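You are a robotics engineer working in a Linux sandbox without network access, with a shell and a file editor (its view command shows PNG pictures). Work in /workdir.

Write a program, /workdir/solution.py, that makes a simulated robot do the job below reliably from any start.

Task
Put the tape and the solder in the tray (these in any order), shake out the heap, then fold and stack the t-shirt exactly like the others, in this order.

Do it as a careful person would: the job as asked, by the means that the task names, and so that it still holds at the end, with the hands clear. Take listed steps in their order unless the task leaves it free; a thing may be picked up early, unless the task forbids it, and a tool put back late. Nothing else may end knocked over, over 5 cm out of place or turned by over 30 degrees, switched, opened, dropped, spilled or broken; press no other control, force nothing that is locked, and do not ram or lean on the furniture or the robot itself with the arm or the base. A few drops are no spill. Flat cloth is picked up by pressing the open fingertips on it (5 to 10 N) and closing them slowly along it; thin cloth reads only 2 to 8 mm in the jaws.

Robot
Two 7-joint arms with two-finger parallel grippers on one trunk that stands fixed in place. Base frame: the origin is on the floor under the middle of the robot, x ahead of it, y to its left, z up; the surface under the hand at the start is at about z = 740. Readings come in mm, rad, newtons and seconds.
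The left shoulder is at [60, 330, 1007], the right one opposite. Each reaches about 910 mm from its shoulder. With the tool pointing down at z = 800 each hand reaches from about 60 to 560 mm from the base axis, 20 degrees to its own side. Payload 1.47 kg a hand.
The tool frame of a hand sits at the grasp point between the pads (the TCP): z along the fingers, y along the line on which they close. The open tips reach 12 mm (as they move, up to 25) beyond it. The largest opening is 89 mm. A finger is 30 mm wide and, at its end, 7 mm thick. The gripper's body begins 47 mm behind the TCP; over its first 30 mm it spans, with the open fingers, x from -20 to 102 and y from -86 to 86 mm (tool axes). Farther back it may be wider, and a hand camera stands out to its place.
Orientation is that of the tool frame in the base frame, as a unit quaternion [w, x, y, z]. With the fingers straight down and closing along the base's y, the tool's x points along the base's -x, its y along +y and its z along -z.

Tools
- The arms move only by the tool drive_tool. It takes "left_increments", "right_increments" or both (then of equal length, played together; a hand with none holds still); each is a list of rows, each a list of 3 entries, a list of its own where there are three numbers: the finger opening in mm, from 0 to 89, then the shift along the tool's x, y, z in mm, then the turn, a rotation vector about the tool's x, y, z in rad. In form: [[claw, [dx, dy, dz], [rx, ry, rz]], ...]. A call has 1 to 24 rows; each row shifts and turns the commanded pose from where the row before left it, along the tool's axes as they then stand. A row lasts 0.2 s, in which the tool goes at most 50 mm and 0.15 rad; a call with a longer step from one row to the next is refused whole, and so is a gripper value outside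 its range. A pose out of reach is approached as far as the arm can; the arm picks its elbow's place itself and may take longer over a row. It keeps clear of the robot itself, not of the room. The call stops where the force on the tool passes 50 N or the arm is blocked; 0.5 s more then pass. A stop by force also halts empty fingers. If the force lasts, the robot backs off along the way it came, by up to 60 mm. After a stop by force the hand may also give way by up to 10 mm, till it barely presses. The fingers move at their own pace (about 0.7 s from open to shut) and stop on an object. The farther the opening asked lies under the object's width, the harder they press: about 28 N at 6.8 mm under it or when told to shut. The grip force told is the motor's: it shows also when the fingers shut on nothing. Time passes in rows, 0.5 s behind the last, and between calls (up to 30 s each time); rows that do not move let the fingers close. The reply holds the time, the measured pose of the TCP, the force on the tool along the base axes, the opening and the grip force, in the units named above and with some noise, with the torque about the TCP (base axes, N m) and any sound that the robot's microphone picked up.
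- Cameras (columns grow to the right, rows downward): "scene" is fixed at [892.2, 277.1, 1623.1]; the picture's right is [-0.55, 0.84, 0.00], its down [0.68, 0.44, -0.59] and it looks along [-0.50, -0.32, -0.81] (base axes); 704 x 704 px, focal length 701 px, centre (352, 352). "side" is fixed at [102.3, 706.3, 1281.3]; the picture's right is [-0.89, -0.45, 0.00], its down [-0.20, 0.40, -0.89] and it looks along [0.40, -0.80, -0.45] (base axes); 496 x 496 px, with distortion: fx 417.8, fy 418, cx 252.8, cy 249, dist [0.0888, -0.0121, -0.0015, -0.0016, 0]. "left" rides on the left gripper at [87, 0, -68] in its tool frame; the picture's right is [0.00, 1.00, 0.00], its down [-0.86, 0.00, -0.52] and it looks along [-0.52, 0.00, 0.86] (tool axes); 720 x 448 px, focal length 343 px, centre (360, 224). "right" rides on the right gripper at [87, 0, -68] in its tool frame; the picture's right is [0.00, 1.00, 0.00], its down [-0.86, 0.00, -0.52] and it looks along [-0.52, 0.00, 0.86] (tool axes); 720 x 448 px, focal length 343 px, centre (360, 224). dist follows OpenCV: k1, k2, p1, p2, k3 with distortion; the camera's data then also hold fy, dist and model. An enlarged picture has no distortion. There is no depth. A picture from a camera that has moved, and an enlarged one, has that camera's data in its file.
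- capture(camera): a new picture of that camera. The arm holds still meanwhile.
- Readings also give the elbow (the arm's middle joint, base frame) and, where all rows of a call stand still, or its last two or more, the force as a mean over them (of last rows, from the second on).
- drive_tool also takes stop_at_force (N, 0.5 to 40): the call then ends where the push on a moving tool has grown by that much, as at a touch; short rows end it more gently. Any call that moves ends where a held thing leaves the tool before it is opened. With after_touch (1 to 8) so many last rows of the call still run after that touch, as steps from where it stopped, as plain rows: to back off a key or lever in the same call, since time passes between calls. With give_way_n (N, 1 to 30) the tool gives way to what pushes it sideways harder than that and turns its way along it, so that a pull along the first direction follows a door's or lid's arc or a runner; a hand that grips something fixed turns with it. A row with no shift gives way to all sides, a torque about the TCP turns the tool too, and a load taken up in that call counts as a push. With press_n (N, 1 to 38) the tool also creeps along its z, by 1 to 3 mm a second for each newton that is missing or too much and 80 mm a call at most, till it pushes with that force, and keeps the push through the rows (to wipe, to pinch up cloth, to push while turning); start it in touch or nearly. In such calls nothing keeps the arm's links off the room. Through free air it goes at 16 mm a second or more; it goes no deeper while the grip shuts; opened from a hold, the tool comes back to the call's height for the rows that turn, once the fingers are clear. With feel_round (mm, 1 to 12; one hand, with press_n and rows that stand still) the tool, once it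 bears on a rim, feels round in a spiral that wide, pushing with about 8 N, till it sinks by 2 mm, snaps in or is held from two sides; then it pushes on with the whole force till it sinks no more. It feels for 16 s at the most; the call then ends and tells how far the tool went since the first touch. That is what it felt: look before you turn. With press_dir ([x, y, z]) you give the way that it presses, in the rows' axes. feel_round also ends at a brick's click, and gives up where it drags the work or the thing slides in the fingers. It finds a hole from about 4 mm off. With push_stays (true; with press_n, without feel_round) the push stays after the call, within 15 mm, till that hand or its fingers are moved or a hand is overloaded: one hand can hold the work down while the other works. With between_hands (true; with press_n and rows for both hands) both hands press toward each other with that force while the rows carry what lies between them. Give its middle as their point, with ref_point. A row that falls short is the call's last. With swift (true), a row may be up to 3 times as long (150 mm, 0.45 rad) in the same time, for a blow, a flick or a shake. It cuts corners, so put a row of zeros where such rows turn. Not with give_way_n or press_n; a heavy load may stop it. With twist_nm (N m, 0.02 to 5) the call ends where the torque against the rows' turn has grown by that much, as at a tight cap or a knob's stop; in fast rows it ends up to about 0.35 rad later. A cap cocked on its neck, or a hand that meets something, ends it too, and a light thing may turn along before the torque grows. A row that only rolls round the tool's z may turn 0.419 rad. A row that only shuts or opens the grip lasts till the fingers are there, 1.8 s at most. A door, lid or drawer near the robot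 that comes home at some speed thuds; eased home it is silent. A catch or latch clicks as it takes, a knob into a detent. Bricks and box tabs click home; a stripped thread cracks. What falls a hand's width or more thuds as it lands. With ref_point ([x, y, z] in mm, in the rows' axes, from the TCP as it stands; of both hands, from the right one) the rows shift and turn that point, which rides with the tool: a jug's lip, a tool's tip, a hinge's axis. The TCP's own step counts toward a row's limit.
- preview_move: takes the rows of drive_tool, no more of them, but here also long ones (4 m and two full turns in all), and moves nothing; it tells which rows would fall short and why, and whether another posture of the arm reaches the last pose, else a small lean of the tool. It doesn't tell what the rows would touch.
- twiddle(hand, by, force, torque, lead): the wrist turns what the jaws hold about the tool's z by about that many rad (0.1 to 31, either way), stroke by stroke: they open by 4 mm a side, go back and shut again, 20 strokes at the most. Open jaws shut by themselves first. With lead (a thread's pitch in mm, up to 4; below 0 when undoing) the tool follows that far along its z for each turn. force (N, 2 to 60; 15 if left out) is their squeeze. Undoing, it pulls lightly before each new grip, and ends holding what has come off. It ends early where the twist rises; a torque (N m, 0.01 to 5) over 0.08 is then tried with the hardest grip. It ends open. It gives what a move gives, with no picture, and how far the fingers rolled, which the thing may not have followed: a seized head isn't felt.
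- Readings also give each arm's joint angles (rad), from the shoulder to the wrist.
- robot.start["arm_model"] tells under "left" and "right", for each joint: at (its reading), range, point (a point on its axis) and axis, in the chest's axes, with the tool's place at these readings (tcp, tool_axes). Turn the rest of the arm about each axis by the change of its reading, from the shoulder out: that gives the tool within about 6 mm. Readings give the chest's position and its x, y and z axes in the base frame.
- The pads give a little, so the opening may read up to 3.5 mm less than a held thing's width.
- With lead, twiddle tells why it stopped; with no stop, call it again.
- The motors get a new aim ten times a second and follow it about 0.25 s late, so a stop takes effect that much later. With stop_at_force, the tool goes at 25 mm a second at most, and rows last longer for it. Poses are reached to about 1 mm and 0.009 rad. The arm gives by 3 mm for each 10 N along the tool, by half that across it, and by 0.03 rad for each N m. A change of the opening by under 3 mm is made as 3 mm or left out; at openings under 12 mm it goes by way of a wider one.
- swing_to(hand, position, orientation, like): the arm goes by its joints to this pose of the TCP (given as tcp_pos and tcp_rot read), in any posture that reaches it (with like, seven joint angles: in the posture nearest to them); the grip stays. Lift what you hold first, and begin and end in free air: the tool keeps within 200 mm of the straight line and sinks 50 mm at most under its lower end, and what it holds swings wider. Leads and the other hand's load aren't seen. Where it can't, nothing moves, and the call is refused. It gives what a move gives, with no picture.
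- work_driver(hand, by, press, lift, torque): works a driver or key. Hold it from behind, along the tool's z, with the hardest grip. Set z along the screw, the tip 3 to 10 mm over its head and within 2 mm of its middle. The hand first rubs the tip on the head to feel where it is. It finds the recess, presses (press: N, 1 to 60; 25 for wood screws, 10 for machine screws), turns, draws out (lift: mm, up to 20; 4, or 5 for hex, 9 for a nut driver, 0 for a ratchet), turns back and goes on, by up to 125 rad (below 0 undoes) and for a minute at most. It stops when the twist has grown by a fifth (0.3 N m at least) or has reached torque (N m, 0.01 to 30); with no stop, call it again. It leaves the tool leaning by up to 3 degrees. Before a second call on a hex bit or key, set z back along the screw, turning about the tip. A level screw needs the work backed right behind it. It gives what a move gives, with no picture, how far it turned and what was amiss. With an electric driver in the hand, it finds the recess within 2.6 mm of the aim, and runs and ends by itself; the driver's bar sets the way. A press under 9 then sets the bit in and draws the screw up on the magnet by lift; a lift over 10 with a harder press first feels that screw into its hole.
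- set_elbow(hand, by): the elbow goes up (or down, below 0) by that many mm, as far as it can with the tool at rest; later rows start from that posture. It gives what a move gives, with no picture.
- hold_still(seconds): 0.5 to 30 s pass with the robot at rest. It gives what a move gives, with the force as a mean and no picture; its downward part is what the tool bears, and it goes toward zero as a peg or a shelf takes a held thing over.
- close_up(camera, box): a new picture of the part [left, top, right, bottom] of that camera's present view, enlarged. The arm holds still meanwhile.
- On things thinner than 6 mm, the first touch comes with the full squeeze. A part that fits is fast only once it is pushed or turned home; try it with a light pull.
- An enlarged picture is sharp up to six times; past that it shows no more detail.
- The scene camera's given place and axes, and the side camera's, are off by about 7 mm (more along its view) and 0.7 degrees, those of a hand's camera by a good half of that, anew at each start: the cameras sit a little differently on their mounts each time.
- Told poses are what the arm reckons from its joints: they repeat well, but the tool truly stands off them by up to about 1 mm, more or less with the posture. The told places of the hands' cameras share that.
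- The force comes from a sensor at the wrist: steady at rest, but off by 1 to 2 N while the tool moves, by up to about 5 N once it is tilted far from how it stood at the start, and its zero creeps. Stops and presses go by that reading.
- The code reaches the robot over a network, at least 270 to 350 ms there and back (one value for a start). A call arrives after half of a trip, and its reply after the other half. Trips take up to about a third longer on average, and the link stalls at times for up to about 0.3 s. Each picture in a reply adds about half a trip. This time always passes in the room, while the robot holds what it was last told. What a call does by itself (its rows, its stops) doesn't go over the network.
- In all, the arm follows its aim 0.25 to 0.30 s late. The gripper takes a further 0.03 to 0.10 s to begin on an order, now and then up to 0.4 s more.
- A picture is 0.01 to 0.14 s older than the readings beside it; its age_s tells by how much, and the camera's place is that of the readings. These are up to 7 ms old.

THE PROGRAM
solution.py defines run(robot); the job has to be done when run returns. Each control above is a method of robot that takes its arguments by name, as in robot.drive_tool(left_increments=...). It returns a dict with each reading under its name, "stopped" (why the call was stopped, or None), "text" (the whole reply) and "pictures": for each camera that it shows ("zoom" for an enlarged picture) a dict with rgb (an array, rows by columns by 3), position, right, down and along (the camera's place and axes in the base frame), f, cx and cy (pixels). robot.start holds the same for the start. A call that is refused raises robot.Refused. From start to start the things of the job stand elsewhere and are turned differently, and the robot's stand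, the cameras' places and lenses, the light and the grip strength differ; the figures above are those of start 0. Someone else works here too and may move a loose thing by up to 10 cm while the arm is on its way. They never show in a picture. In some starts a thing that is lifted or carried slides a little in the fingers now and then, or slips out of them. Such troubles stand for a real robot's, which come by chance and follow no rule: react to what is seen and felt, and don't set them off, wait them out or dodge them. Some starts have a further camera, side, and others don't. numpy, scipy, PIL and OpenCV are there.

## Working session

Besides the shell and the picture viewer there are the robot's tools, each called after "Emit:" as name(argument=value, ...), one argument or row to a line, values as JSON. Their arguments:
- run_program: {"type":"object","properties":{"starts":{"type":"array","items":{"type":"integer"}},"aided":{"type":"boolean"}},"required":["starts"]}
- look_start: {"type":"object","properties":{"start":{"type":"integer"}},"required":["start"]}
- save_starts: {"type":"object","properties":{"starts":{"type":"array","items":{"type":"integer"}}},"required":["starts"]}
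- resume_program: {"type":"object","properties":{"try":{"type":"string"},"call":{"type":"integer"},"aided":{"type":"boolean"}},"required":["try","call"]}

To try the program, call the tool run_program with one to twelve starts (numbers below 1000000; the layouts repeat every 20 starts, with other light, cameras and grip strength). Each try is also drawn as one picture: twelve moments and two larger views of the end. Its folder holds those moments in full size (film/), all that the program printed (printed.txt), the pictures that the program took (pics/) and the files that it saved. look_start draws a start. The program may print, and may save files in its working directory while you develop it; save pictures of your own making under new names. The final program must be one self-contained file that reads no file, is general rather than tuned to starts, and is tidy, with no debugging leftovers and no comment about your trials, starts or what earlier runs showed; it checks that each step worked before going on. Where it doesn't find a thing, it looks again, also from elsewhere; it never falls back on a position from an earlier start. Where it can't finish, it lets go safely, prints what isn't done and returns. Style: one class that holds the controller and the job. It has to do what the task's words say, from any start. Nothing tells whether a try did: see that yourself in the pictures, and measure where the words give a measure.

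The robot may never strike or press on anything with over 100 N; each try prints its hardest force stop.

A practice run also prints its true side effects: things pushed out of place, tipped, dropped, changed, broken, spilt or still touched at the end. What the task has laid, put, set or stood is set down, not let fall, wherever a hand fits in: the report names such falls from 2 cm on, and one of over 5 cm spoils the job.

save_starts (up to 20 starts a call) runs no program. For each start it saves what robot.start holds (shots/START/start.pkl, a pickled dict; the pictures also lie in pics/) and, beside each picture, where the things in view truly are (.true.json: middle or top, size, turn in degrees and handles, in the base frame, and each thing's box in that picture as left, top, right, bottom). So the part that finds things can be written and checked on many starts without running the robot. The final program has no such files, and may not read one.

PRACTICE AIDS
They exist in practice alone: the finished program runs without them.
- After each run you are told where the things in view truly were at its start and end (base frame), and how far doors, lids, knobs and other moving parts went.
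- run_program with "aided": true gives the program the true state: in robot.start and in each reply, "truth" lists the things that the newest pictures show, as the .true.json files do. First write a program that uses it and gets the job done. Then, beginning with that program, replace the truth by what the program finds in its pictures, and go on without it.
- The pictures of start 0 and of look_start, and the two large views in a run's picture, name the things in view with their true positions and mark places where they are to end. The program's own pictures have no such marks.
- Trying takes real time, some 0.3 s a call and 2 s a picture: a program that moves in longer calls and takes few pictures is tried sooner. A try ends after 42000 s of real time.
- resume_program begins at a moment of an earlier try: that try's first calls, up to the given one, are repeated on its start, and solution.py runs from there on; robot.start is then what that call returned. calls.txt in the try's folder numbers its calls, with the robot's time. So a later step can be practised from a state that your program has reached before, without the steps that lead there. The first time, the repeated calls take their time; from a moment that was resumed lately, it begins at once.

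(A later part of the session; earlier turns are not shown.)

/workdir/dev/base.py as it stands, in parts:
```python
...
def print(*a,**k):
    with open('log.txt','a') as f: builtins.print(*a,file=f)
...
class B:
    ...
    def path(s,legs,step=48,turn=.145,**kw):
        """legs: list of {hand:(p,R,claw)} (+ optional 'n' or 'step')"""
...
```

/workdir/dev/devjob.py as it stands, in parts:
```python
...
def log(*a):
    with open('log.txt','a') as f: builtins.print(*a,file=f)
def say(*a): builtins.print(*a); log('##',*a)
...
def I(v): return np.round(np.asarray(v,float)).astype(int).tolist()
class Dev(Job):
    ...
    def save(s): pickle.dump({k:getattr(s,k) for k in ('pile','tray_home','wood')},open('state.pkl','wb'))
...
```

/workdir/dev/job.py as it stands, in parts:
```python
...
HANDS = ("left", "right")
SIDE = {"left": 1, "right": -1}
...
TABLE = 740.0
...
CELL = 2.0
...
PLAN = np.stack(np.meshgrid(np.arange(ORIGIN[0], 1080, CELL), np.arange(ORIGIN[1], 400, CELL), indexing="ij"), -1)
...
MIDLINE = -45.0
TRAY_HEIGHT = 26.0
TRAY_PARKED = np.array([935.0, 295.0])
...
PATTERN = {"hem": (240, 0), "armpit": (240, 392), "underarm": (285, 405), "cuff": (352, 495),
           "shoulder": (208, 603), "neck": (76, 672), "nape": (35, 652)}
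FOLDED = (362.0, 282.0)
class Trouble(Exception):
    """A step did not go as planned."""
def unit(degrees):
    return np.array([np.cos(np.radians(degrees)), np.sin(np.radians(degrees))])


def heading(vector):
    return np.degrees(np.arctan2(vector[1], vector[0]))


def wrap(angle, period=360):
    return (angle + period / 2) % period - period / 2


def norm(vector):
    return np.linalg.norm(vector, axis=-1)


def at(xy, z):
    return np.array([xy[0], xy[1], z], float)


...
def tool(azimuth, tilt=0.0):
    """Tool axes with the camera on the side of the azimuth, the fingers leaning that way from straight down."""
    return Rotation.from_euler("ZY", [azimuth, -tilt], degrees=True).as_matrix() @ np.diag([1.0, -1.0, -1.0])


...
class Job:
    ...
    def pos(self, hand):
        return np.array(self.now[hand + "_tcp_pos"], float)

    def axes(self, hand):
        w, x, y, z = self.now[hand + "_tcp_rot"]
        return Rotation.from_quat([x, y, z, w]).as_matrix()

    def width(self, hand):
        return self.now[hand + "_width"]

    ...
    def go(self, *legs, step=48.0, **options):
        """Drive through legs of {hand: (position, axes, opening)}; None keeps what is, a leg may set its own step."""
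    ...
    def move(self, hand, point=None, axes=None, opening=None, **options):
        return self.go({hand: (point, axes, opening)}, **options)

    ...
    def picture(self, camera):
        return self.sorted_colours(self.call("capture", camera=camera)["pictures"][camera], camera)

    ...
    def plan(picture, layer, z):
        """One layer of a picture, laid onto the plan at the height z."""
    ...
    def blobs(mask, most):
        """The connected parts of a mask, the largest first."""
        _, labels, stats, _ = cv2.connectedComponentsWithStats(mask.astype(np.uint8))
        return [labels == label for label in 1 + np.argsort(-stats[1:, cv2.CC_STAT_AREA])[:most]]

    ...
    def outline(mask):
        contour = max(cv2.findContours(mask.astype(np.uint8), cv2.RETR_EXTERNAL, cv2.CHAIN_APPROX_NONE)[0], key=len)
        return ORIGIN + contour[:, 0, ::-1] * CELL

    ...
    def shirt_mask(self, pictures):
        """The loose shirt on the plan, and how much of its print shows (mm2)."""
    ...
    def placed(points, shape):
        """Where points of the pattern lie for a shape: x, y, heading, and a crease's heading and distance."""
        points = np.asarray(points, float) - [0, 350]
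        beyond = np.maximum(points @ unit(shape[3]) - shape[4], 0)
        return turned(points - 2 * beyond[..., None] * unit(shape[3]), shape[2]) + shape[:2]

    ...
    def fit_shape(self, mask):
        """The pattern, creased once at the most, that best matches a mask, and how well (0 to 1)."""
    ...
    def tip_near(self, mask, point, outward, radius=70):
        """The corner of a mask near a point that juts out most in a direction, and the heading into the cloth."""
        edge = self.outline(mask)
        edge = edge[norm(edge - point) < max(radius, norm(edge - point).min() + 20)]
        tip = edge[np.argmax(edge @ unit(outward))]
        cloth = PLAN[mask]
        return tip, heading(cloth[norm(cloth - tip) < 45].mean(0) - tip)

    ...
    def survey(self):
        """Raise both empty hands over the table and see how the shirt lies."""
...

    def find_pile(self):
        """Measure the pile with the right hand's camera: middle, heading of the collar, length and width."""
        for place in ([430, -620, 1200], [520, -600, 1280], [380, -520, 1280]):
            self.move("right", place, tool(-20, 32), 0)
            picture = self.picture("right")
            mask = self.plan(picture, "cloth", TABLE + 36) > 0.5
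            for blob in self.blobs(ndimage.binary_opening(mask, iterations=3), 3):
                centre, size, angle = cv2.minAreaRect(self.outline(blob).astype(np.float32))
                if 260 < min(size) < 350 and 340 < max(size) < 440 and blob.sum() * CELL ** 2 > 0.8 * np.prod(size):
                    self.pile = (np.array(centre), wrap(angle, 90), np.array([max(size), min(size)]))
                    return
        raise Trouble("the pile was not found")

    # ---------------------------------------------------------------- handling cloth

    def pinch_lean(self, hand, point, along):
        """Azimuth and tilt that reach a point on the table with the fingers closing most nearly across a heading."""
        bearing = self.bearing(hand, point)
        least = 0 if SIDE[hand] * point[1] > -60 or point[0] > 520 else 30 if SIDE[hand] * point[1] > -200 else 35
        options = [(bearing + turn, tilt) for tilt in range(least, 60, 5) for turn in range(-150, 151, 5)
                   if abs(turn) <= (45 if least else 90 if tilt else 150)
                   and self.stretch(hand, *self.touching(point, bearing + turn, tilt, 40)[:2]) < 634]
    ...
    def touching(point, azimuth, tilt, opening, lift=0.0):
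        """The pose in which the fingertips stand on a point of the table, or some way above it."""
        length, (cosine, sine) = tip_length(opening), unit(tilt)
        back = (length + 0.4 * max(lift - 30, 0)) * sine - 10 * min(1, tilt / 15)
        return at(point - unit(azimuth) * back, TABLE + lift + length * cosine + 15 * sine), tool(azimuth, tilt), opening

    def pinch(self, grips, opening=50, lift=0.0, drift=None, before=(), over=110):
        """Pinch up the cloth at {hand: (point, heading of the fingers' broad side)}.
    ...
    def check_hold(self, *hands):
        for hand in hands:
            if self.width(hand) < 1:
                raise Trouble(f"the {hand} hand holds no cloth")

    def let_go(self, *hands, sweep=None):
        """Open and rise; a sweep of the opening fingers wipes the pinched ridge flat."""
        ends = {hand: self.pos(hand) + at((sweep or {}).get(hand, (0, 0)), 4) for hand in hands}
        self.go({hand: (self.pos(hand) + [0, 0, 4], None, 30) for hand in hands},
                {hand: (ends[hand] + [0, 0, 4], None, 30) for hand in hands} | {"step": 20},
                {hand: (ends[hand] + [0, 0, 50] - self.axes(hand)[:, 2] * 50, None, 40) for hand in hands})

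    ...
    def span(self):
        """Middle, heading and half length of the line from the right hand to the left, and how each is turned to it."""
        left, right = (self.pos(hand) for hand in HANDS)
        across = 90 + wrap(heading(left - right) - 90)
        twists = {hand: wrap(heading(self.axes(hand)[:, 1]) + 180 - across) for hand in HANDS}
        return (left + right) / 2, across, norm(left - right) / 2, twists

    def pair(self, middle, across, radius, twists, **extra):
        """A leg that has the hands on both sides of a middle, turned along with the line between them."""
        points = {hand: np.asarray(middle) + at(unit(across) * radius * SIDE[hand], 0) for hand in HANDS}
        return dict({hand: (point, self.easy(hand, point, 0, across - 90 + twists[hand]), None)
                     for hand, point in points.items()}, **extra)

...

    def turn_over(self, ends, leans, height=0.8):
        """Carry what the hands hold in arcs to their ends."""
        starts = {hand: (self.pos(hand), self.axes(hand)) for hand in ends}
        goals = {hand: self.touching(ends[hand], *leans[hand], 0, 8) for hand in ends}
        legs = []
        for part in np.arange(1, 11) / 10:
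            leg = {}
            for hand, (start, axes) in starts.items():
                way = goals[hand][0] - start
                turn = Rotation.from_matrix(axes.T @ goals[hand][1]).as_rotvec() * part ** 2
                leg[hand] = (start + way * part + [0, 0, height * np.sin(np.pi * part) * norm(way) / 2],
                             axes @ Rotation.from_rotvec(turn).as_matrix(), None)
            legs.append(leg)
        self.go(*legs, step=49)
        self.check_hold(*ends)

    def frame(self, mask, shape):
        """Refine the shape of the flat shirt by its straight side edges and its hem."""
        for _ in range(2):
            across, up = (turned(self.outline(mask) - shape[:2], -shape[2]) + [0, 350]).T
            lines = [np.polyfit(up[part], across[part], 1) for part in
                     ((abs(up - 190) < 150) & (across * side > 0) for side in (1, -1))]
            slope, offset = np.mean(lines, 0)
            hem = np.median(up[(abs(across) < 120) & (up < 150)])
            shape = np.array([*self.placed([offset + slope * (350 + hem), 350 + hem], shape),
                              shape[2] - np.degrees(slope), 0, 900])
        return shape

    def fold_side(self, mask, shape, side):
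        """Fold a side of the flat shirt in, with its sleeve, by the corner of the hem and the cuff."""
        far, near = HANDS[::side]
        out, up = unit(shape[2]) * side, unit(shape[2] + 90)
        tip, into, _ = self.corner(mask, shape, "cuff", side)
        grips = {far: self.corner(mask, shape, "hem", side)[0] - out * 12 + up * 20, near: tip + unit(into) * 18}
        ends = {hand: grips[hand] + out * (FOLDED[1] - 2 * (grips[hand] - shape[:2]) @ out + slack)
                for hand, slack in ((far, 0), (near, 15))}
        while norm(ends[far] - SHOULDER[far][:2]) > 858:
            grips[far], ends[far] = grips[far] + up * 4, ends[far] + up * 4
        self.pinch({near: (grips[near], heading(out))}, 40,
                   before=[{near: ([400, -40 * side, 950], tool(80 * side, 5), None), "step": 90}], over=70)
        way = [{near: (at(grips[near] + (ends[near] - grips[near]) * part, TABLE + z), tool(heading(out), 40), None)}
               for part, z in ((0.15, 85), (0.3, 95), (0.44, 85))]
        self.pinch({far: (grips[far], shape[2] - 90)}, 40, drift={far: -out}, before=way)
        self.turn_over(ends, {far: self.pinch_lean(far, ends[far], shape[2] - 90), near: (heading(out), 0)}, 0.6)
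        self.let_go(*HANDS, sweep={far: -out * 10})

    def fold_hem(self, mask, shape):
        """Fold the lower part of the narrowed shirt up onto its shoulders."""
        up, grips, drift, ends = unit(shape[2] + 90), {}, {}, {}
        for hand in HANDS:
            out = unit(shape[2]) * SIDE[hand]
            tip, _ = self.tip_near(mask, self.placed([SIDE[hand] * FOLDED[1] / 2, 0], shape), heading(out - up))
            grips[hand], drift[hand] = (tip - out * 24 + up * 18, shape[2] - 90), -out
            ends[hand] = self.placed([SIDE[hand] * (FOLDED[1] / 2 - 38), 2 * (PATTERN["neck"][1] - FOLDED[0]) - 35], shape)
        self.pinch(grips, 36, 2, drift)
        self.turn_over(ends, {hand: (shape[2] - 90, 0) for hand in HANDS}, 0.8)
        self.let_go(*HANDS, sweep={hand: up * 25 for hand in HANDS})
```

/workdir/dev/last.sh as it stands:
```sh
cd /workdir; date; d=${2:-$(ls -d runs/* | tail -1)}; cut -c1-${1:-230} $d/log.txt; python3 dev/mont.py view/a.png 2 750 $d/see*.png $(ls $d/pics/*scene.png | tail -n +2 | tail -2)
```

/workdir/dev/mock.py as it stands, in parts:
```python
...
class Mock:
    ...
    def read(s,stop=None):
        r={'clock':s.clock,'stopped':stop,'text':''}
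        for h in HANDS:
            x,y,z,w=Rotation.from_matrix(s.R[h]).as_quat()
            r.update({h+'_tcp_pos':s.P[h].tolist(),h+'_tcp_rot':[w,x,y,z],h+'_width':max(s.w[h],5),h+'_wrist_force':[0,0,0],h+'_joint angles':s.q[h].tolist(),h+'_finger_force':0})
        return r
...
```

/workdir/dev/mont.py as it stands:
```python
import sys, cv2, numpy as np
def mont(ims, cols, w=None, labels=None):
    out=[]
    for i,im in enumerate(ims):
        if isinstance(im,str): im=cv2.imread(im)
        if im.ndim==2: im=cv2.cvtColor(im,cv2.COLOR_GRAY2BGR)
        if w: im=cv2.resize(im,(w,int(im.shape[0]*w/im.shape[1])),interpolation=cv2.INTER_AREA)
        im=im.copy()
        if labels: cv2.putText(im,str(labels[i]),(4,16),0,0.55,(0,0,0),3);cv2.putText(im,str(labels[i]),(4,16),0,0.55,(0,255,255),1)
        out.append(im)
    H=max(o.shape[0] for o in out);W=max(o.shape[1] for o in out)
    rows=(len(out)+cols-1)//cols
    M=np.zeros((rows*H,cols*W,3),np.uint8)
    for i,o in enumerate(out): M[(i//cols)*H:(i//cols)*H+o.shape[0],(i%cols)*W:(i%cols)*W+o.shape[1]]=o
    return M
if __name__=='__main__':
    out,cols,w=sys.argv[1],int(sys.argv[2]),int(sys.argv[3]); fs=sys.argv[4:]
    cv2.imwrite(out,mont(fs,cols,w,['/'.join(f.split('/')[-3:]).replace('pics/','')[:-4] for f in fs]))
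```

```bash
cd /workdir; bash dev/last.sh 200 | grep -v capture; python3 dev/mont.py view/a.png 2 750 $(ls -d runs/* | tail -1)/see0[2-9].png $(ls $(ls -d runs/* | tail -1)/pics/*scene.png | tail -1)
```

```text
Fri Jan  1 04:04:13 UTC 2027
     {'top_z': 765.0, 'own_corners': [[905, 183, 742], [903, -282, 755], [377, -401, 746], [377, 271, 748]], 'lies_open': 0.94, 'neck': [270, -64, 701]}
   mask 1 area 325588 letters 20.0
   fit [547, -57, 91, -2, 613] 0.964
## [554.49542212 -52.40256376  90.83883964   0.         900.        ]
   pinch {'right': ([387, 260], 91, [91, 35])} (40,)
3 pinch/pinch 14 r31(+29) c201.1  r[391,254,770] w3.2 F[0,-1,6] q[1.3,0.8,-0.4,1.7,1.4,0.5,-1.7] 
   pinch {'left': ([854, 171], 1, [-1, 30])} (40,)
4 pinch/pinch 18 r118(+88) c205.8  l[853,151,771] w2.8 F[0,0,2] q[0.0,1.3,0.5,0.8,-0.9,0.6,0.6] | r[388,113,822] w3.2 F[0,0,0] q[1.2,0.4,-0.4,2.2,1.5,0.6,-2.0] 
5 fold_side/turn_over 10 r184(+65) c208.9  l[848,14,776] w2.8 F[0,1,2] q[0.3,1.4,0.2,0.8,-1.2,0.4,1.3] | r[393,-71,774] w3.2 F[0,2,4] q[1.4,0.3,-0.7,2.4,0.3,0.5,-1.2] 
6 fold_side/let_go 4 r210(+26) c211.4  l[808,6,862] w40.0 F[0,0,-1] q[0.3,1.0,0.2,1.2,-1.3,0.4,1.4] | r[393,-72,876] w40.0 F[0,0,0] q[1.5,-0.0,-0.8,2.4,-0.0,0.8,-0.9] 
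7 run/survey 7 r212(+3) c214.6  l[441,150,1289] w0.0 F[0,0,-1] q[0.1,-0.6,0.3,1.9,-0.0,1.2,0.2] | r[439,-208,1291] w0.0 F[0,0,0] q[0.8,-0.6,-0.2,1.9,-0.5,1.3,0.6] 
     {'top_z': 770.0, 'own_corners': [[902, 14, 752], [903, -280, 754], [377, -401, 746], [386, -64, 762]], 'lies_open': 0.71, 'neck': [273, -66, 701]}
   mask 2 area 245104 letters 20.0
   pinch {'left': ([398, -400], -89, [-90, 35])} (40,)
10 pinch/pinch 14 r232(+17) c220.1  l[397,-396,770] w3.6 F[0,0,3] q[0.9,1.2,0.3,1.1,0.1,0.4,-0.7] 
   pinch {'right': ([890, -264], 1, [0, 35])} (40,)
11 pinch/pinch 19 r291(+59) c224.8  l[395,-227,824] w3.6 F[1,0,0] q[0.3,0.7,0.7,2.0,0.2,0.0,-1.0] | r[886,-247,771] w3.6 F[0,-1,2] q[0.3,1.3,-0.3,0.8,0.4,0.4,-0.0] 
12 fold_side/turn_over 10 r325(+35) c227.7  l[394,-6,774] w3.6 F[0,-1,2] q[0.3,0.4,0.5,2.2,-0.3,0.6,-0.6] | r[880,-113,776] w3.6 F[0,0,1] q[0.5,1.4,-0.4,0.9,0.3,0.2,0.1] 
13 fold_side/let_go 4 r348(+23) c229.5  l[393,-7,877] w40.0 F[0,0,-1] q[0.2,0.1,0.6,2.2,-0.1,0.9,-0.7] | r[845,-106,865] w39.6 F[0,0,0] q[0.6,1.0,-0.4,1.2,0.4,0.2,0.0] 
14 run/survey 7 r355(+7) c233.3  l[441,150,1290] w0.0 F[0,0,-1] q[-0.1,-0.6,0.4,1.9,0.2,1.2,0.1] | r[441,-209,1292] w0.0 F[0,0,0] q[1.3,-0.7,-0.4,1.8,-0.8,1.5,0.8] 
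15 survey/swing 0 r358(+3) c235.4  r[440,-209,1290] w0.0 F[0,0,0] q[0.5,-0.6,-0.0,1.9,-0.3,1.2,0.5] 
     {'top_z': 779.0, 'own_corners': [[901, 12, 752], [901, -100, 753], [396, 1, 764], [380, -50, 749]], 'lies_open': 0.47, 'neck': [270, -62, 702]}
   mask 3 area 161672 letters 4.0
   pinch {'left': ([884, 62], 1, [-8, 55]), 'right': ([892, -154], 1, [2, 45])} (36,)
19 pinch/pinch 13 r386(+25) c241.7  l[875,46,771] w4.8 F[0,1,2] q[0.2,1.5,0.3,0.6,-1.3,0.2,1.1] | r[886,-138,772] w3.6 F[0,-1,3] q[0.3,1.3,-0.2,0.9,-0.3,0.2,0.5] 
20 fold_hem/turn_over 20 r467(+81) c246.5  l[320,45,778] w4.4 F[3,2,12] q[0.3,0.1,0.5,2.6,-0.1,0.5,1.0] | r[324,-156,777] w3.6 F[4,-2,13] q[0.8,-0.1,-0.2,2.8,-0.1,0.4,0.6] 
21 fold_hem/let_go 5 r503(+36) c248.6  l[292,47,876] w40.0 F[0,0,-1] q[0.3,-0.2,0.5,2.5,0.2,0.8,0.8] | r[295,-159,875] w40.0 F[0,0,0] q[0.8,-0.5,-0.2,2.8,-0.1,0.9,0.7] 
22 run/survey 6 r519(+16) c251.4  l[439,148,1290] w0.0 F[0,0,-1] q[0.2,-0.5,0.2,1.9,-0.1,1.2,0.3] | r[442,-210,1289] w0.0 F[0,0,0] q[0.7,-0.6,-0.1,1.9,-0.4,1.3,0.6] 
     {'top_z': 794.0, 'own_corners': [[293, -3, 775], [241, -98, 745], [345, 0, 754], [349, -52, 749]], 'lies_open': 0.22, 'neck': [273, -64, 672]}
   mask 4 area 76448 letters 4.0
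```

View /workdir/view/a.png

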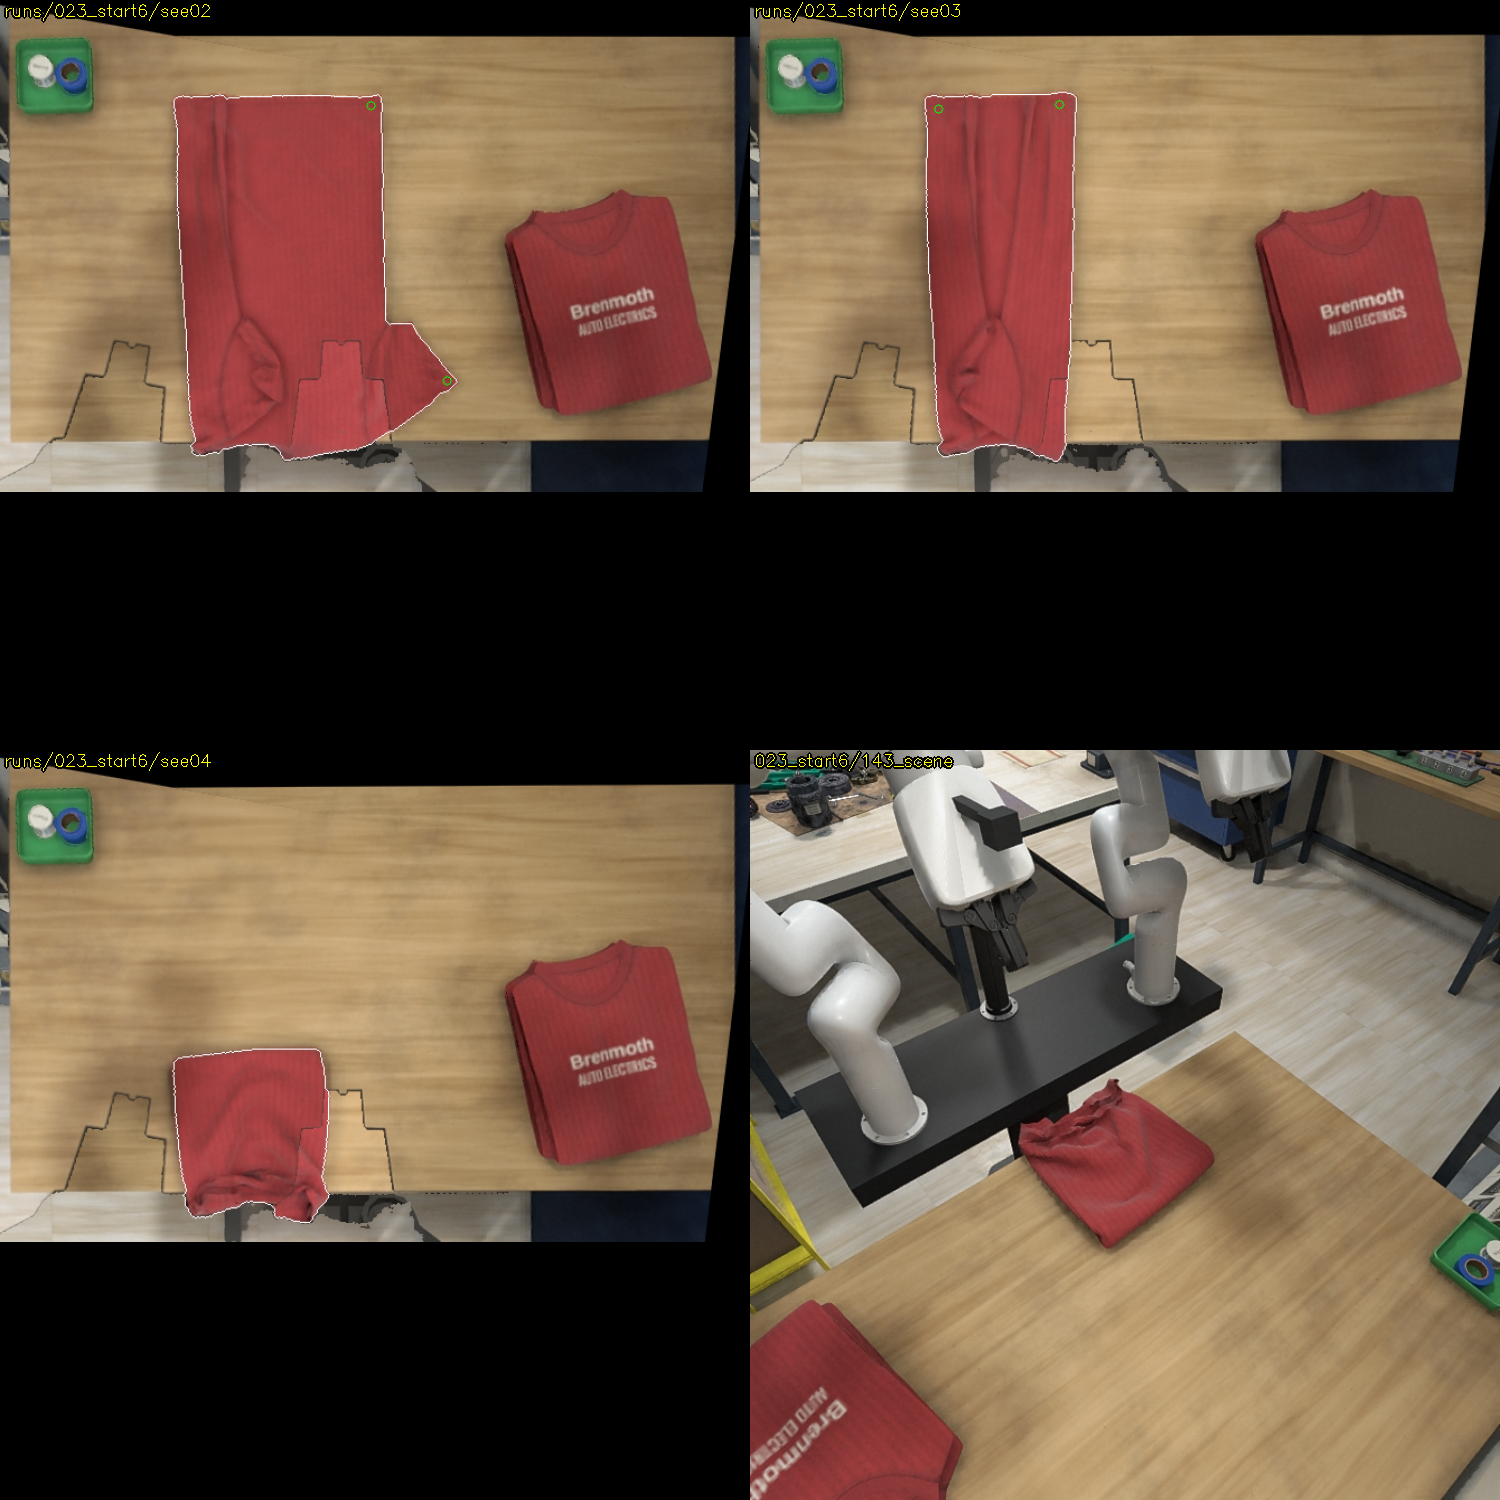

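```bash
cd /workdir; grep -n . runs/023_start6/calls.txt | sed -n 85,110p | tr '\n' ';'; cat > /workdir/solution.py <<'E'
import sys; sys.path.insert(0,'/workdir/dev')
from devjob import *
def run(robot):
    j=Dev(robot,'013_start6')
    def shot():
        j.picture('side'); j.picture('right')
    try:
        shot()
        l0,r0=j.pos('left'),j.pos('right'); A=j.axes('left')
        le=j.touching(np.array([852,12.]),0,45,0,8)
        for k,(p,ry,rz) in enumerate(((.25,100,890),(.5,85,905),(.75,20,840),(1,-45,776))):
            L=l0+(le[0]-l0)*p+[0,0,70*(1-abs(2*p-1))]
            j.go({'left':(L,A if p<.6 else le[1],None),'right':([390,ry,rz],tool(91,40*(1-p*p)),None)},step=40)
            if k: shot()
        j.let_go(*HANDS); j.survey()
    except Trouble as t:
        say('TROUBLE',t); j.picture('scene')
E
```

```text
85:85 195.3 s capture;86:86 195.9 s capture;87:87 201.1 s drive_tool;88:88 205.8 s drive_tool;89:89 208.9 s drive_tool;90:90 211.4 s drive_tool;91:91 214.6 s drive_tool;92:92 214.9 s capture;93:93 215.5 s capture;94:94 220.1 s drive_tool;95:95 224.8 s drive_tool;96:96 227.7 s drive_tool;97:97 229.5 s drive_tool;98:98 233.3 s drive_tool;99:99 235.4 s swing_to;100:100 235.8 s capture;101:101 236.4 s capture;102:102 237.2 s capture;103:103 241.7 s drive_tool;104:104 246.5 s drive_tool;105:105 248.6 s drive_tool;106:106 251.4 s drive_tool;107:107 251.9 s capture;108:108 252.4 s capture;109:109 253.2 s capture;
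```

Emit:
resume_program(
  try="023_start6",
  call=88,
  aided=true,
)

```text
start 6: the program ran to its end; ended at 223 s after 16 calls; force stops 0; side effects: odds tray was pushed out of place; picture: runs/024_start6/film.png
truly, at the start (base frame, mm): tape middle [348.0, -52.0, 749.0], turned -59.0 degrees; tray top [418.0, 139.0, 744.0], turned -67.0 degrees; solder middle [367.0, -414.0, 752.0], turned 96.0 degrees; red t-shirt middle [646.0, -219.0, 779.0], its own corners (two of the hem, then the upper outer ends) [[518.0, -214.0, 742.0], [658.0, -184.0, 741.0], [543.0, -326.0, 742.0], [561.0, -151.0, 741.0]], the middle of its top edge [781.0, -251.0, 744.0], 13% lying open; tray middle [418.0, 139.0, 753.0], turned -67.0 degrees
truly, at the end (base frame, mm): tape middle [938.0, 262.0, 753.0], turned -79.0 degrees; tray top [937.0, 293.0, 744.0], turned -88.0 degrees; solder middle [945.0, 315.0, 756.0], turned 75.0 degrees; red t-shirt middle [546.0, -99.0, 745.0], its own corners (two of the hem, then the upper outer ends) [[894.0, 8.0, 754.0], [903.0, -279.0, 755.0], [377.0, -401.0, 746.0], [382.0, -36.0, 758.0]], the middle of its top edge [273.0, -66.0, 700.0], 72% lying open
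```

```bash
cd /workdir; bash dev/last.sh 200 | grep -v capture; d=$(ls -d runs/* | tail -1); python3 dev/mont.py view/a.png 3 520 $(ls $d/pics/*side.png | tail -4) $d/see01.png $(ls $d/pics/*right.png | tail -5 | head -4)
```

```text
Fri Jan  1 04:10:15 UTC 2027
     {'top_z': 810.0, 'own_corners': [[888, 163, 742], [903, -279, 755], [377, -401, 746], [386, 133, 803]], 'lies_open': 0.88, 'neck': [267, -63, 702]}
3 <module>/run 2 r35(+24) c209.0  l[850,117,807] w2.8 F[0,0,-1] q[0.1,1.3,0.6,0.8,-0.9,0.7,0.6] | r[389,101,890] w3.2 F[0,0,0] q[1.3,0.2,-0.5,2.2,1.2,0.5,-1.7] 
4 <module>/run 2 r49(+15) c210.4  l[848,80,843] w2.8 F[0,0,0] q[0.2,1.3,0.6,0.6,-0.9,0.9,0.6] | r[390,85,905] w3.2 F[0,0,0] q[1.3,0.1,-0.5,2.2,0.8,0.6,-1.4] 
7 <module>/run 3 r77(+18) c213.2  l[847,47,810] w2.8 F[0,0,-1] q[0.2,1.2,0.3,0.9,-1.1,0.5,1.1] | r[391,19,840] w3.2 F[1,0,0] q[1.4,0.2,-0.6,2.3,0.6,0.5,-1.3] 
     {'top_z': 831.0, 'own_corners': [[890, 60, 790], [903, -279, 755], [377, -401, 746], [389, 31, 815]], 'lies_open': 0.76, 'neck': [267, -62, 702]}
10 <module>/run 3 r105(+18) c215.7  l[845,13,778] w2.8 F[0,1,2] q[0.3,1.4,0.3,0.7,-1.1,0.5,1.1] | r[390,-44,777] w3.2 F[0,1,2] q[1.4,0.3,-0.7,2.4,0.4,0.6,-1.1] 
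     {'top_z': 782.0, 'own_corners': [[891, 23, 760], [903, -279, 755], [377, -401, 746], [388, -40, 751]], 'lies_open': 0.72, 'neck': [273, -66, 700]}
13 run/let_go 4 r136(+20) c219.2  l[808,11,865] w40.0 F[0,0,0] q[0.2,1.0,0.3,1.1,-1.2,0.5,1.2] | r[390,-44,880] w40.4 F[0,0,0] q[1.5,0.0,-0.8,2.3,0.0,0.8,-0.9] 
14 run/survey 7 r138(+2) c221.8  l[439,153,1289] w0.0 F[1,0,-1] q[0.0,-0.6,0.3,1.9,0.1,1.2,0.2] | r[440,-211,1290] w0.0 F[0,0,0] q[0.9,-0.6,-0.2,1.9,-0.5,1.3,0.7] 
   mask 1 area 249944 letters 4.0ls: cannot access 'runs/024_start6/pics/*scene.png': No such file or directory
```

View /workdir/view/a.png

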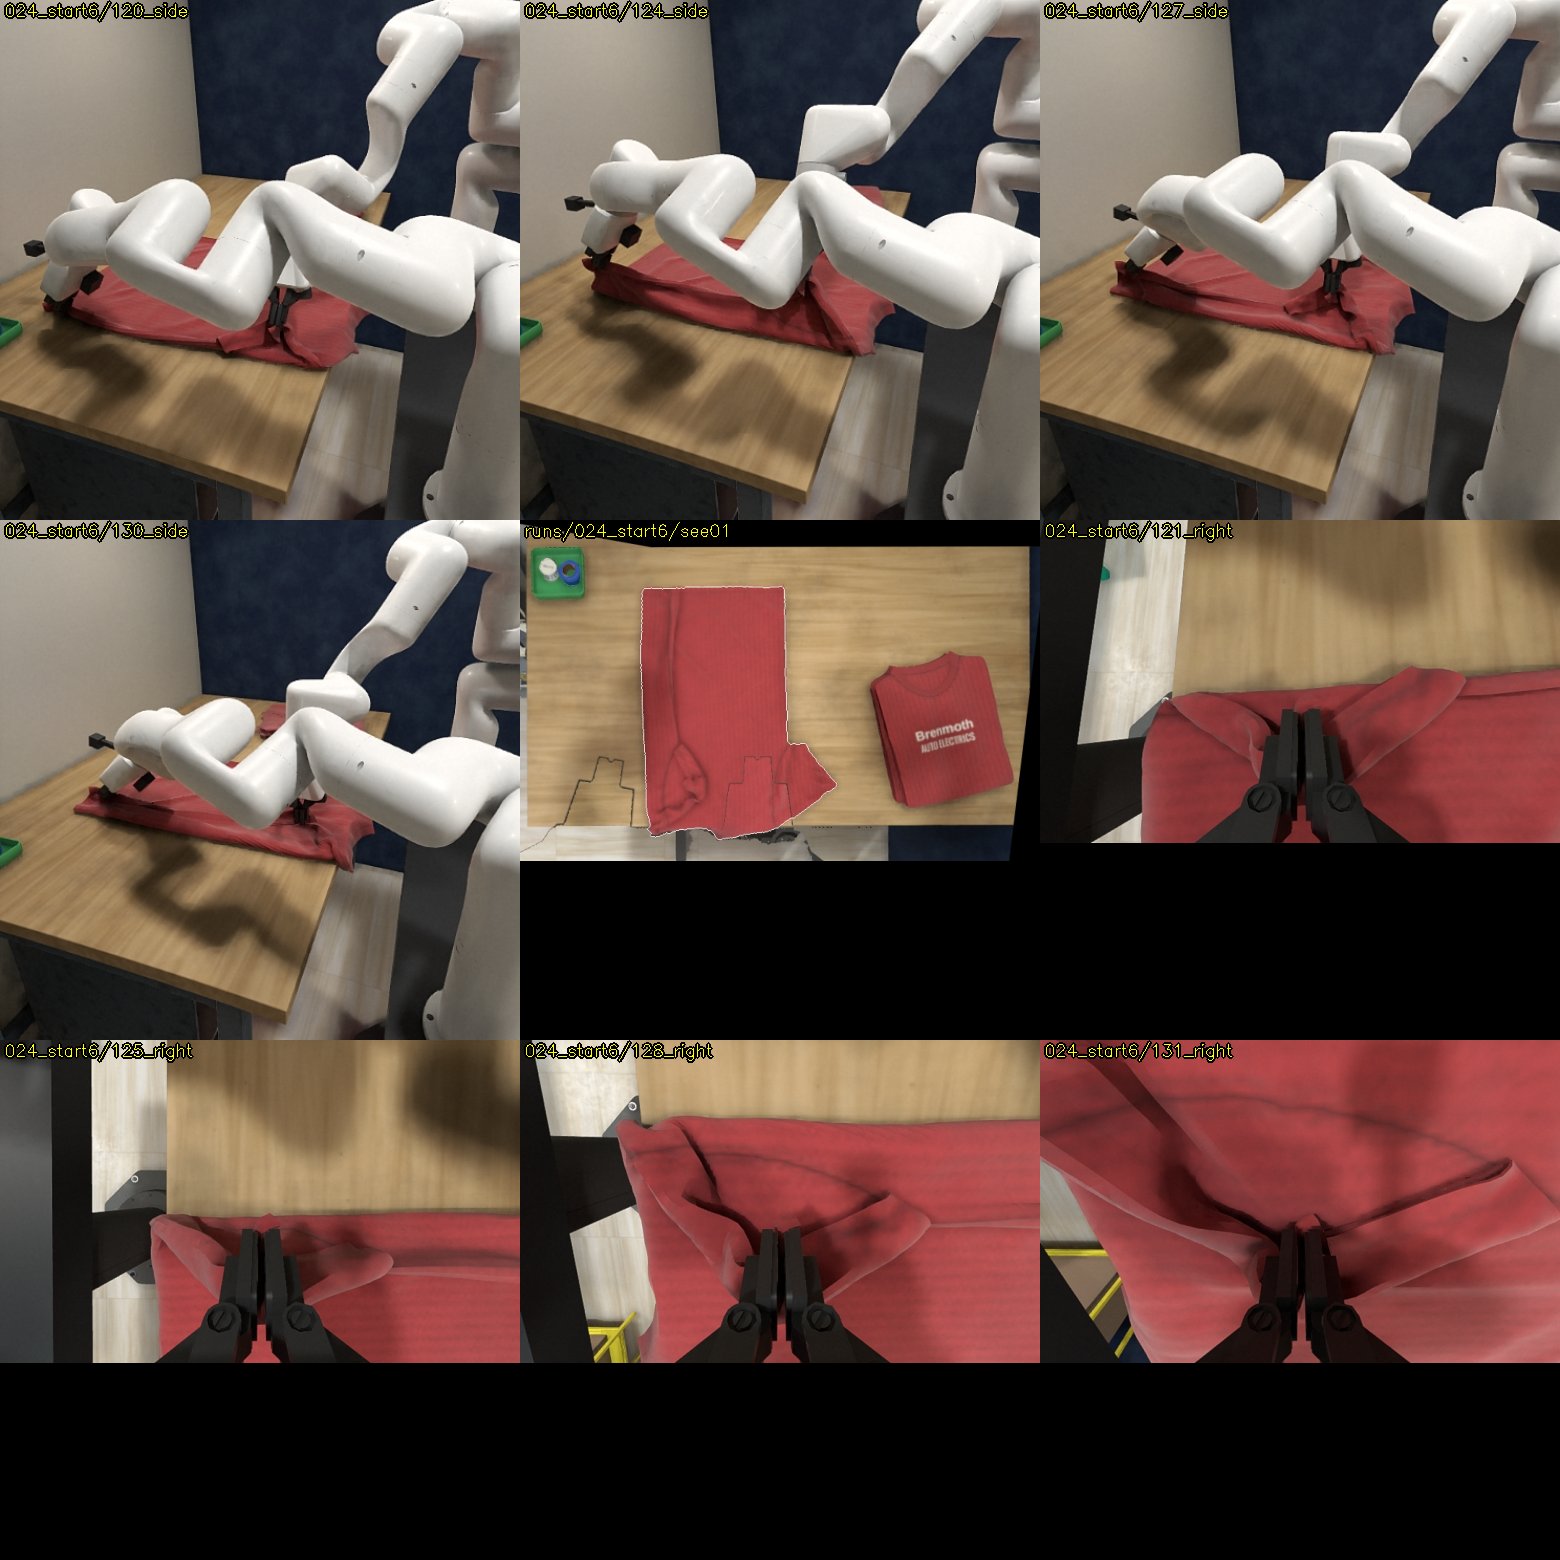

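```bash
cd /workdir; sed -n '/def slide_tray/,/def shirt_mask/p' dev/job.py; python3 - <<'E'
import cv2,numpy as np,glob
for f in sorted(glob.glob('/workdir/runs/01[0-3]_start*/see01.png')):
    a=cv2.imread(f).astype(float); H,W=a.shape[:2]; s=1340/W
    wood=(a[...,2]>a[...,1]*1.04)&(a[...,1]>a[...,0]*1.2)&(a[...,2]>90)
    r=int((1080-700)/s); ys=np.where(wood[r])[0]; c=int((400-300)/s); xs=np.where(wood[:,c])[0]
    print(f[13:],a.shape,'left',round(400-ys.min()*s),'right',round(400-ys.max()*s),'near',round(1080-xs.max()*s))
E
```

```text
    def slide_tray(self, goal, goal_along):
        """Slide the tray by its left wall, until it is seen at the goal."""
        for _ in range(4):
            tray, along = self.find_tray()
            if norm(tray - goal) < 15 and abs(along - goal_along) < 10:
                return

            def hold(middle, angle, lift=0):
                point = middle + turned([63, 34], angle)
                return at(point, TABLE + 35 + lift), tool(angle - 90, 40)

            try:
                self.go({"left": hold(tray, along, 70) + (24,)}, {"left": hold(tray, along, 30) + (24,)})
                if not self.move("left", *hold(tray, along), step=10, stop_at_force=6):
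                    raise Trouble("the fingers met something")
                self.move("left", opening=0)
                if self.width("left") < 1:
                    raise Trouble("the grip is empty")
                bend = (tray + goal) / 2 + [0, 50 * (norm(tray - goal) > 300)]
                self.go({"left": hold(bend, (along + goal_along) / 2) + (0,)}, {"left": hold(goal, goal_along) + (0,)},
                        step=30)
            except Trouble as trouble:
                print(f"tray: {trouble}")
            self.move("left", opening=20)
            self.move("left", self.pos("left") - self.axes("left")[:, 2] * 110)
        raise Trouble("the tray could not be moved")

    # ---------------------------------------------------------------- the shape of the shirt

    def shirt_mask(self, pictures):
/012_start0/see01.png (440, 670, 3) left 378 right -922 near 290
/012_start3/see01.png (440, 670, 3) left 382 right -906 near 286
/012_start6/see01.png (440, 670, 3) left 380 right -910 near 292
/012_start9/see01.png (440, 670, 3) left 380 right -924 near 286
/013_start0/see01.png (440, 670, 3) left 376 right -922 near 290
/013_start4/see01.png (440, 670, 3) left 384 right -922 near 300
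/013_start6/see01.png (440, 670, 3) left 382 right -910 near 292
/013_start7/see01.png (440, 670, 3) left 374 right -914 near 296
```

```bash
cd /workdir; python3 - <<'E'
s=open('dev/job.py').read()
a=s.index('    def turn_over('); b=s.index('    def frame(')
s=s[:a]+'''    def turn_over(self, starts, ends, leans, lift=8):
        """Carry what the hands hold from its starts to its ends, just so high that the cloth below hangs slack."""
        legs = []
        for part, rise in ((0.47, 0.45), (0.56, 0.43), (1, 0)):
            legs.append({})
            for hand, end in ends.items():
                start, (goal, axes, _) = at(starts[hand], TABLE + 30), self.touching(end, *leans[hand], 0, lift)
                turn = Rotation.from_matrix(self.axes(hand).T @ axes).as_rotvec() * part ** 2
                legs[-1][hand] = (start + (goal - start) * part + [0, 0, rise * norm(goal - start)],
                                  self.axes(hand) @ Rotation.from_rotvec(turn).as_matrix(), None)
        self.go(*legs, step=40)
        self.check_hold(*ends)

'''+s[b:]
s=s.replace("((far, 0), (near, 15))","((far, 4), (near, 50))")
s=s.replace("self.turn_over(ends, {far: self.pinch_lean(far, ends[far], shape[2] - 90), near: (heading(out), 0)}, 0.6)","self.turn_over(grips, ends, {far: self.pinch_lean(far, ends[far], shape[2] - 90), near: (heading(out), 0)})")
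s=s.replace("((0.15, 85), (0.3, 95), (0.44, 85))","((0.17, 85), (0.34, 100), (0.48, 90))")
a=s.index('    def fold_hem(')
s=s[:a]+'''    def fold_hem(self, mask, shape):
        """Fold the lower part of the narrowed shirt up onto its shoulders."""
        up, grips, drift, ends = unit(shape[2] + 90), {}, {}, {}
        for hand in HANDS:
            out = unit(shape[2]) * SIDE[hand]
            tip, _ = self.tip_near(mask, self.placed([SIDE[hand] * FOLDED[1] / 2, 0], shape), heading(out - up))
            grips[hand], drift[hand] = tip - out * 14 + up * 18, -out
            ends[hand] = grips[hand] - out * 18 + up * (2 * (PATTERN["neck"][1] - FOLDED[0] - 18) - 70)
        self.pinch({hand: (grips[hand], shape[2] - 90) for hand in HANDS}, 44, 1, drift)
        self.turn_over({hand: self.pos(hand) for hand in HANDS}, ends, {hand: (shape[2] - 90, 10) for hand in HANDS}, 30)
        self.let_go(*HANDS)

    # ---------------------------------------------------------------- stacking

    def fetch_pile(self, goal, goal_angle):
        """Draw the pile along under the pressed fingertips, until it is seen at the goal."""
        for _ in range(4):
            centre, angle, _ = self.find_pile()
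            if norm(centre - goal) < 20 and abs(angle - goal_angle) < 5:
                return
            self.move("right", at(centre, PILE_TOP + 30), tool(angle), 89)
            self.move("right", at(centre, PILE_TOP), step=8, stop_at_force=4)
            self.move("right", at(goal, self.pos("right")[2]), tool(goal_angle), step=25, press_n=8)
            self.move("right", self.pos("right") + [0, 0, 60])
            self.pile = (goal, goal_angle, self.pile[2])
        raise Trouble("the pile could not be brought within reach of both hands")

    def stack(self, mask):
        """Hang the folded shirt by its fold and lay it onto the pile, the collar first."""
        middle = PLAN[mask].mean(0)
        tips = [self.tip_near(mask, middle + [170, 140 * SIDE[hand]], 45 * SIDE[hand], 120)[0] for hand in HANDS]
        across = heading(tips[0] - tips[1])
        back = unit(across + 90)
        self.pinch({hand: (tip + back * 14 - unit(across) * SIDE[hand] * 22, across + 180) for hand, tip in zip(HANDS, tips)},
                   60, 4, {hand: back for hand in HANDS})
        start, across, radius, twists = self.span()
        centre, angle, _ = self.pile
        end = centre - unit(angle) * (FOLDED[0] / 2 - 25)
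        legs = [self.pair(start + [-40, 0, 150], across, radius, twists),
                self.pair(at(start[:2] - [20, 0], PILE_TOP + 420), across, radius, twists)]
        for out, height, step in ((345, 410, 36), (345, 365, 12), (285, 320, 20), (185, 222, 25), (85, 125, 25), (0, 45, 25)):
            legs.append(self.pair(at(end + unit(angle) * out, PILE_TOP + height), angle + 90, radius, twists, step=step))
        self.go(*legs[:3])
        self.picture("scene")
        self.go(*legs[3:])
        self.check_hold(*HANDS)
        self.let_go(*HANDS)
'''
a=s.index('    def find_pile('); b=s.index('    # ---------------------------------------------------------------- handling cloth')
s=s[:a]+'''    def find_pile(self):
        """Measure the pile with the right hand's camera: middle, heading of the collar, length and width."""
        around = np.array([530, -670]) if self.pile is None else self.pile[0]
        for offset in ([-100, 50, 1200], [0, 90, 1280], [-140, 150, 1280]):
            self.move("right", at(around, 0) + offset, tool(-10, 32), 0)
            picture = self.picture("right")
            mask = self.plan(picture, "cloth", PILE_TOP - 3) > 0.5
            for blob in self.blobs(ndimage.binary_opening(mask, iterations=3), 3):
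                centre, size, angle = cv2.minAreaRect(self.outline(blob).astype(np.float32))
                if (260 < min(size) < 350 and 340 < max(size) < 440 and blob.sum() * CELL ** 2 > 0.8 * np.prod(size)
                        and norm(centre - around) < 220):
                    self.pile = (np.array(centre), wrap(angle, 90), np.array([max(size), min(size)]))
                    return self.pile
        raise Trouble("the pile was not found")

'''+s[b:]
s=s.replace("TRAY_HEIGHT = 26.0","PILE_TOP = 779.0\nTRAY_HEIGHT = 26.0")
open('dev/job.py','w').write(s)
s=open('dev/devjob.py').read()
s+='''    def find_pile(s):
        p=super().find_pile(); log('   pile',I(p[0]),round(p[1],1),I(p[2]),[(I(t['centre']),t.get('turn')) for t in s.truth or [] if 'folded' in t['name'] and 'centre' in t]); return p
'''
open('dev/devjob.py','w').write(s)
E
cat > /workdir/solution.py <<'E'
import sys; sys.path.insert(0,'/workdir/dev')
from devjob import *
def run(robot):
    j=Dev(robot,'013_start6')
    try:
        m,L=j.shirt_mask([j.picture(h) for h in HANDS]); sh,q=j.fit_shape(m); sh=j.frame(m,sh); say(sh)
        j.fold_side(m,sh,1)
        m,L=j.survey()
        j.fold_side(m,sh,-1)
        m,L=j.survey()
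        j.fold_hem(m,sh)
        m,L=j.survey(); j.picture('scene')
        j.fetch_pile(np.array([480,-385]),8); j.save()
        say(robot.start['truth'][:1],j.truth)
    except Trouble as t:
        say('TROUBLE',t); j.picture('scene')
E
```

```text
(no output)
```

Emit:
resume_program(
  try="022_start6",
  call=84,
  aided=true,
)

```text
start 6: the program ran to its end; ended at 228 s after 13 calls; force stops 0; side effects: odds tray was pushed out of place; shirt is still touched; picture: runs/025_start6/film.png
truly, at the start (base frame, mm): tape middle [348.0, -52.0, 749.0], turned -59.0 degrees; tray top [418.0, 139.0, 744.0], turned -67.0 degrees; solder middle [367.0, -414.0, 752.0], turned 96.0 degrees; red t-shirt middle [646.0, -219.0, 779.0], its own corners (two of the hem, then the upper outer ends) [[518.0, -214.0, 742.0], [658.0, -184.0, 741.0], [543.0, -326.0, 742.0], [561.0, -151.0, 741.0]], the middle of its top edge [781.0, -251.0, 744.0], 13% lying open; tray middle [418.0, 139.0, 753.0], turned -67.0 degrees
truly, at the end (base frame, mm): tape middle [938.0, 262.0, 753.0], turned -79.0 degrees; tray top [937.0, 293.0, 744.0], turned -88.0 degrees; solder middle [945.0, 315.0, 756.0], turned 75.0 degrees; red t-shirt middle [547.0, -80.0, 754.0], its own corners (two of the hem, then the upper outer ends) [[901.0, 34.0, 751.0], [892.0, -214.0, 808.0], [392.0, -236.0, 861.0], [383.0, -29.0, 762.0]], the middle of its top edge [272.0, -66.0, 703.0], 62% lying open
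[554.40741564 -52.37397192  90.81878008   0.         900.        ]
TROUBLE the left hand fell short
```

```bash
cd /workdir; bash dev/last.sh 180 | grep -v "capture\|pinch\|survey"; python3 dev/mont.py view/a.png 2 750 $(ls -d runs/* | tail -1)/see0[3-9].png $(ls $(ls -d runs/* | tail -1)/pics/*right.png | tail -1)
```

```text
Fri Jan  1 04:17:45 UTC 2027
     {'top_z': 765.0, 'own_corners': [[905, 183, 742], [903, -282, 755], [377, -401, 746], [377, 271, 748]], 'lies_open': 0.94, 'neck': [270, -64, 701]}
   mask 1 area 325740 letters 0.0
   fit [546, -58, 91, -3, 610] 0.964
## [554.40741564 -52.37397192  90.81878008   0.         900.        ]
5 fold_side/turn_over 9 r79(+24) c208.4  l[848,18,775] w2.0 F[0,0,2] q[0.3,1.3,0.2,0.8,-1.2,0.4,1.3] | r[393,-37,773] w4.4 F[0,1,3] q[1.4,0.4,-0.7,2.3,0.4,0.6,-1.2] 
6 fold_side/let_go 4 r99(+19) c210.9  l[809,9,861] w40.4 F[0,0,-1] q[0.3,1.0,0.2,1.2,-1.3,0.4,1.4] | r[393,-37,876] w40.0 F[0,0,0] q[1.6,0.1,-0.9,2.3,0.1,0.8,-0.9] 
     {'top_z': 769.0, 'own_corners': [[901, 34, 751], [903, -282, 754], [377, -401, 746], [383, -29, 762]], 'lies_open': 0.74, 'neck': [274, -65, 702]}
   mask 2 area 257452 letters 20.0
12 fold_side/turn_over 10 r192(+14) c226.8  l[394,-229,891] w4.4 F[0,0,0] q[0.4,0.5,0.6,1.9,0.2,0.3,-0.8] | r[884,-213,819] w4.0 F[0,0,0] q[0.4,1.2,-0.4,0.9,0.4,0.5,0.0] ['left han
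## TROUBLE the left hand fell short
     {'top_z': 882.0, 'own_corners': [[901, 34, 751], [892, -214, 808], [392, -236, 862], [383, -29, 762]], 'lies_open': 0.62, 'neck': [272, -66, 703]}[ WARN:0@0.007] global loadsave.cpp:275 findDecoder imread_('runs/025_start6/see0[3-9].png'): can't open/read file: check file path/integrity
Traceback (most recent call last):
  File "/workdir/dev/mont.py", line 18, in <module>
    cv2.imwrite(out,mont(fs,cols,w,['/'.join(f.split('/')[-3:]).replace('pics/','')[:-4] for f in fs]))
                    ~~~~^^^^^^^^^^^^^^^^^^^^^^^^^^^^^^^^^^^^^^^^^^^^^^^^^^^^^^^^^^^^^^^^^^^^^^^^^^^^^^
  File "/workdir/dev/mont.py", line 6, in mont
    if im.ndim==2: im=cv2.cvtColor(im,cv2.COLOR_GRAY2BGR)
       ^^^^^^^
AttributeError: 'NoneType' object has no attribute 'ndim'
```

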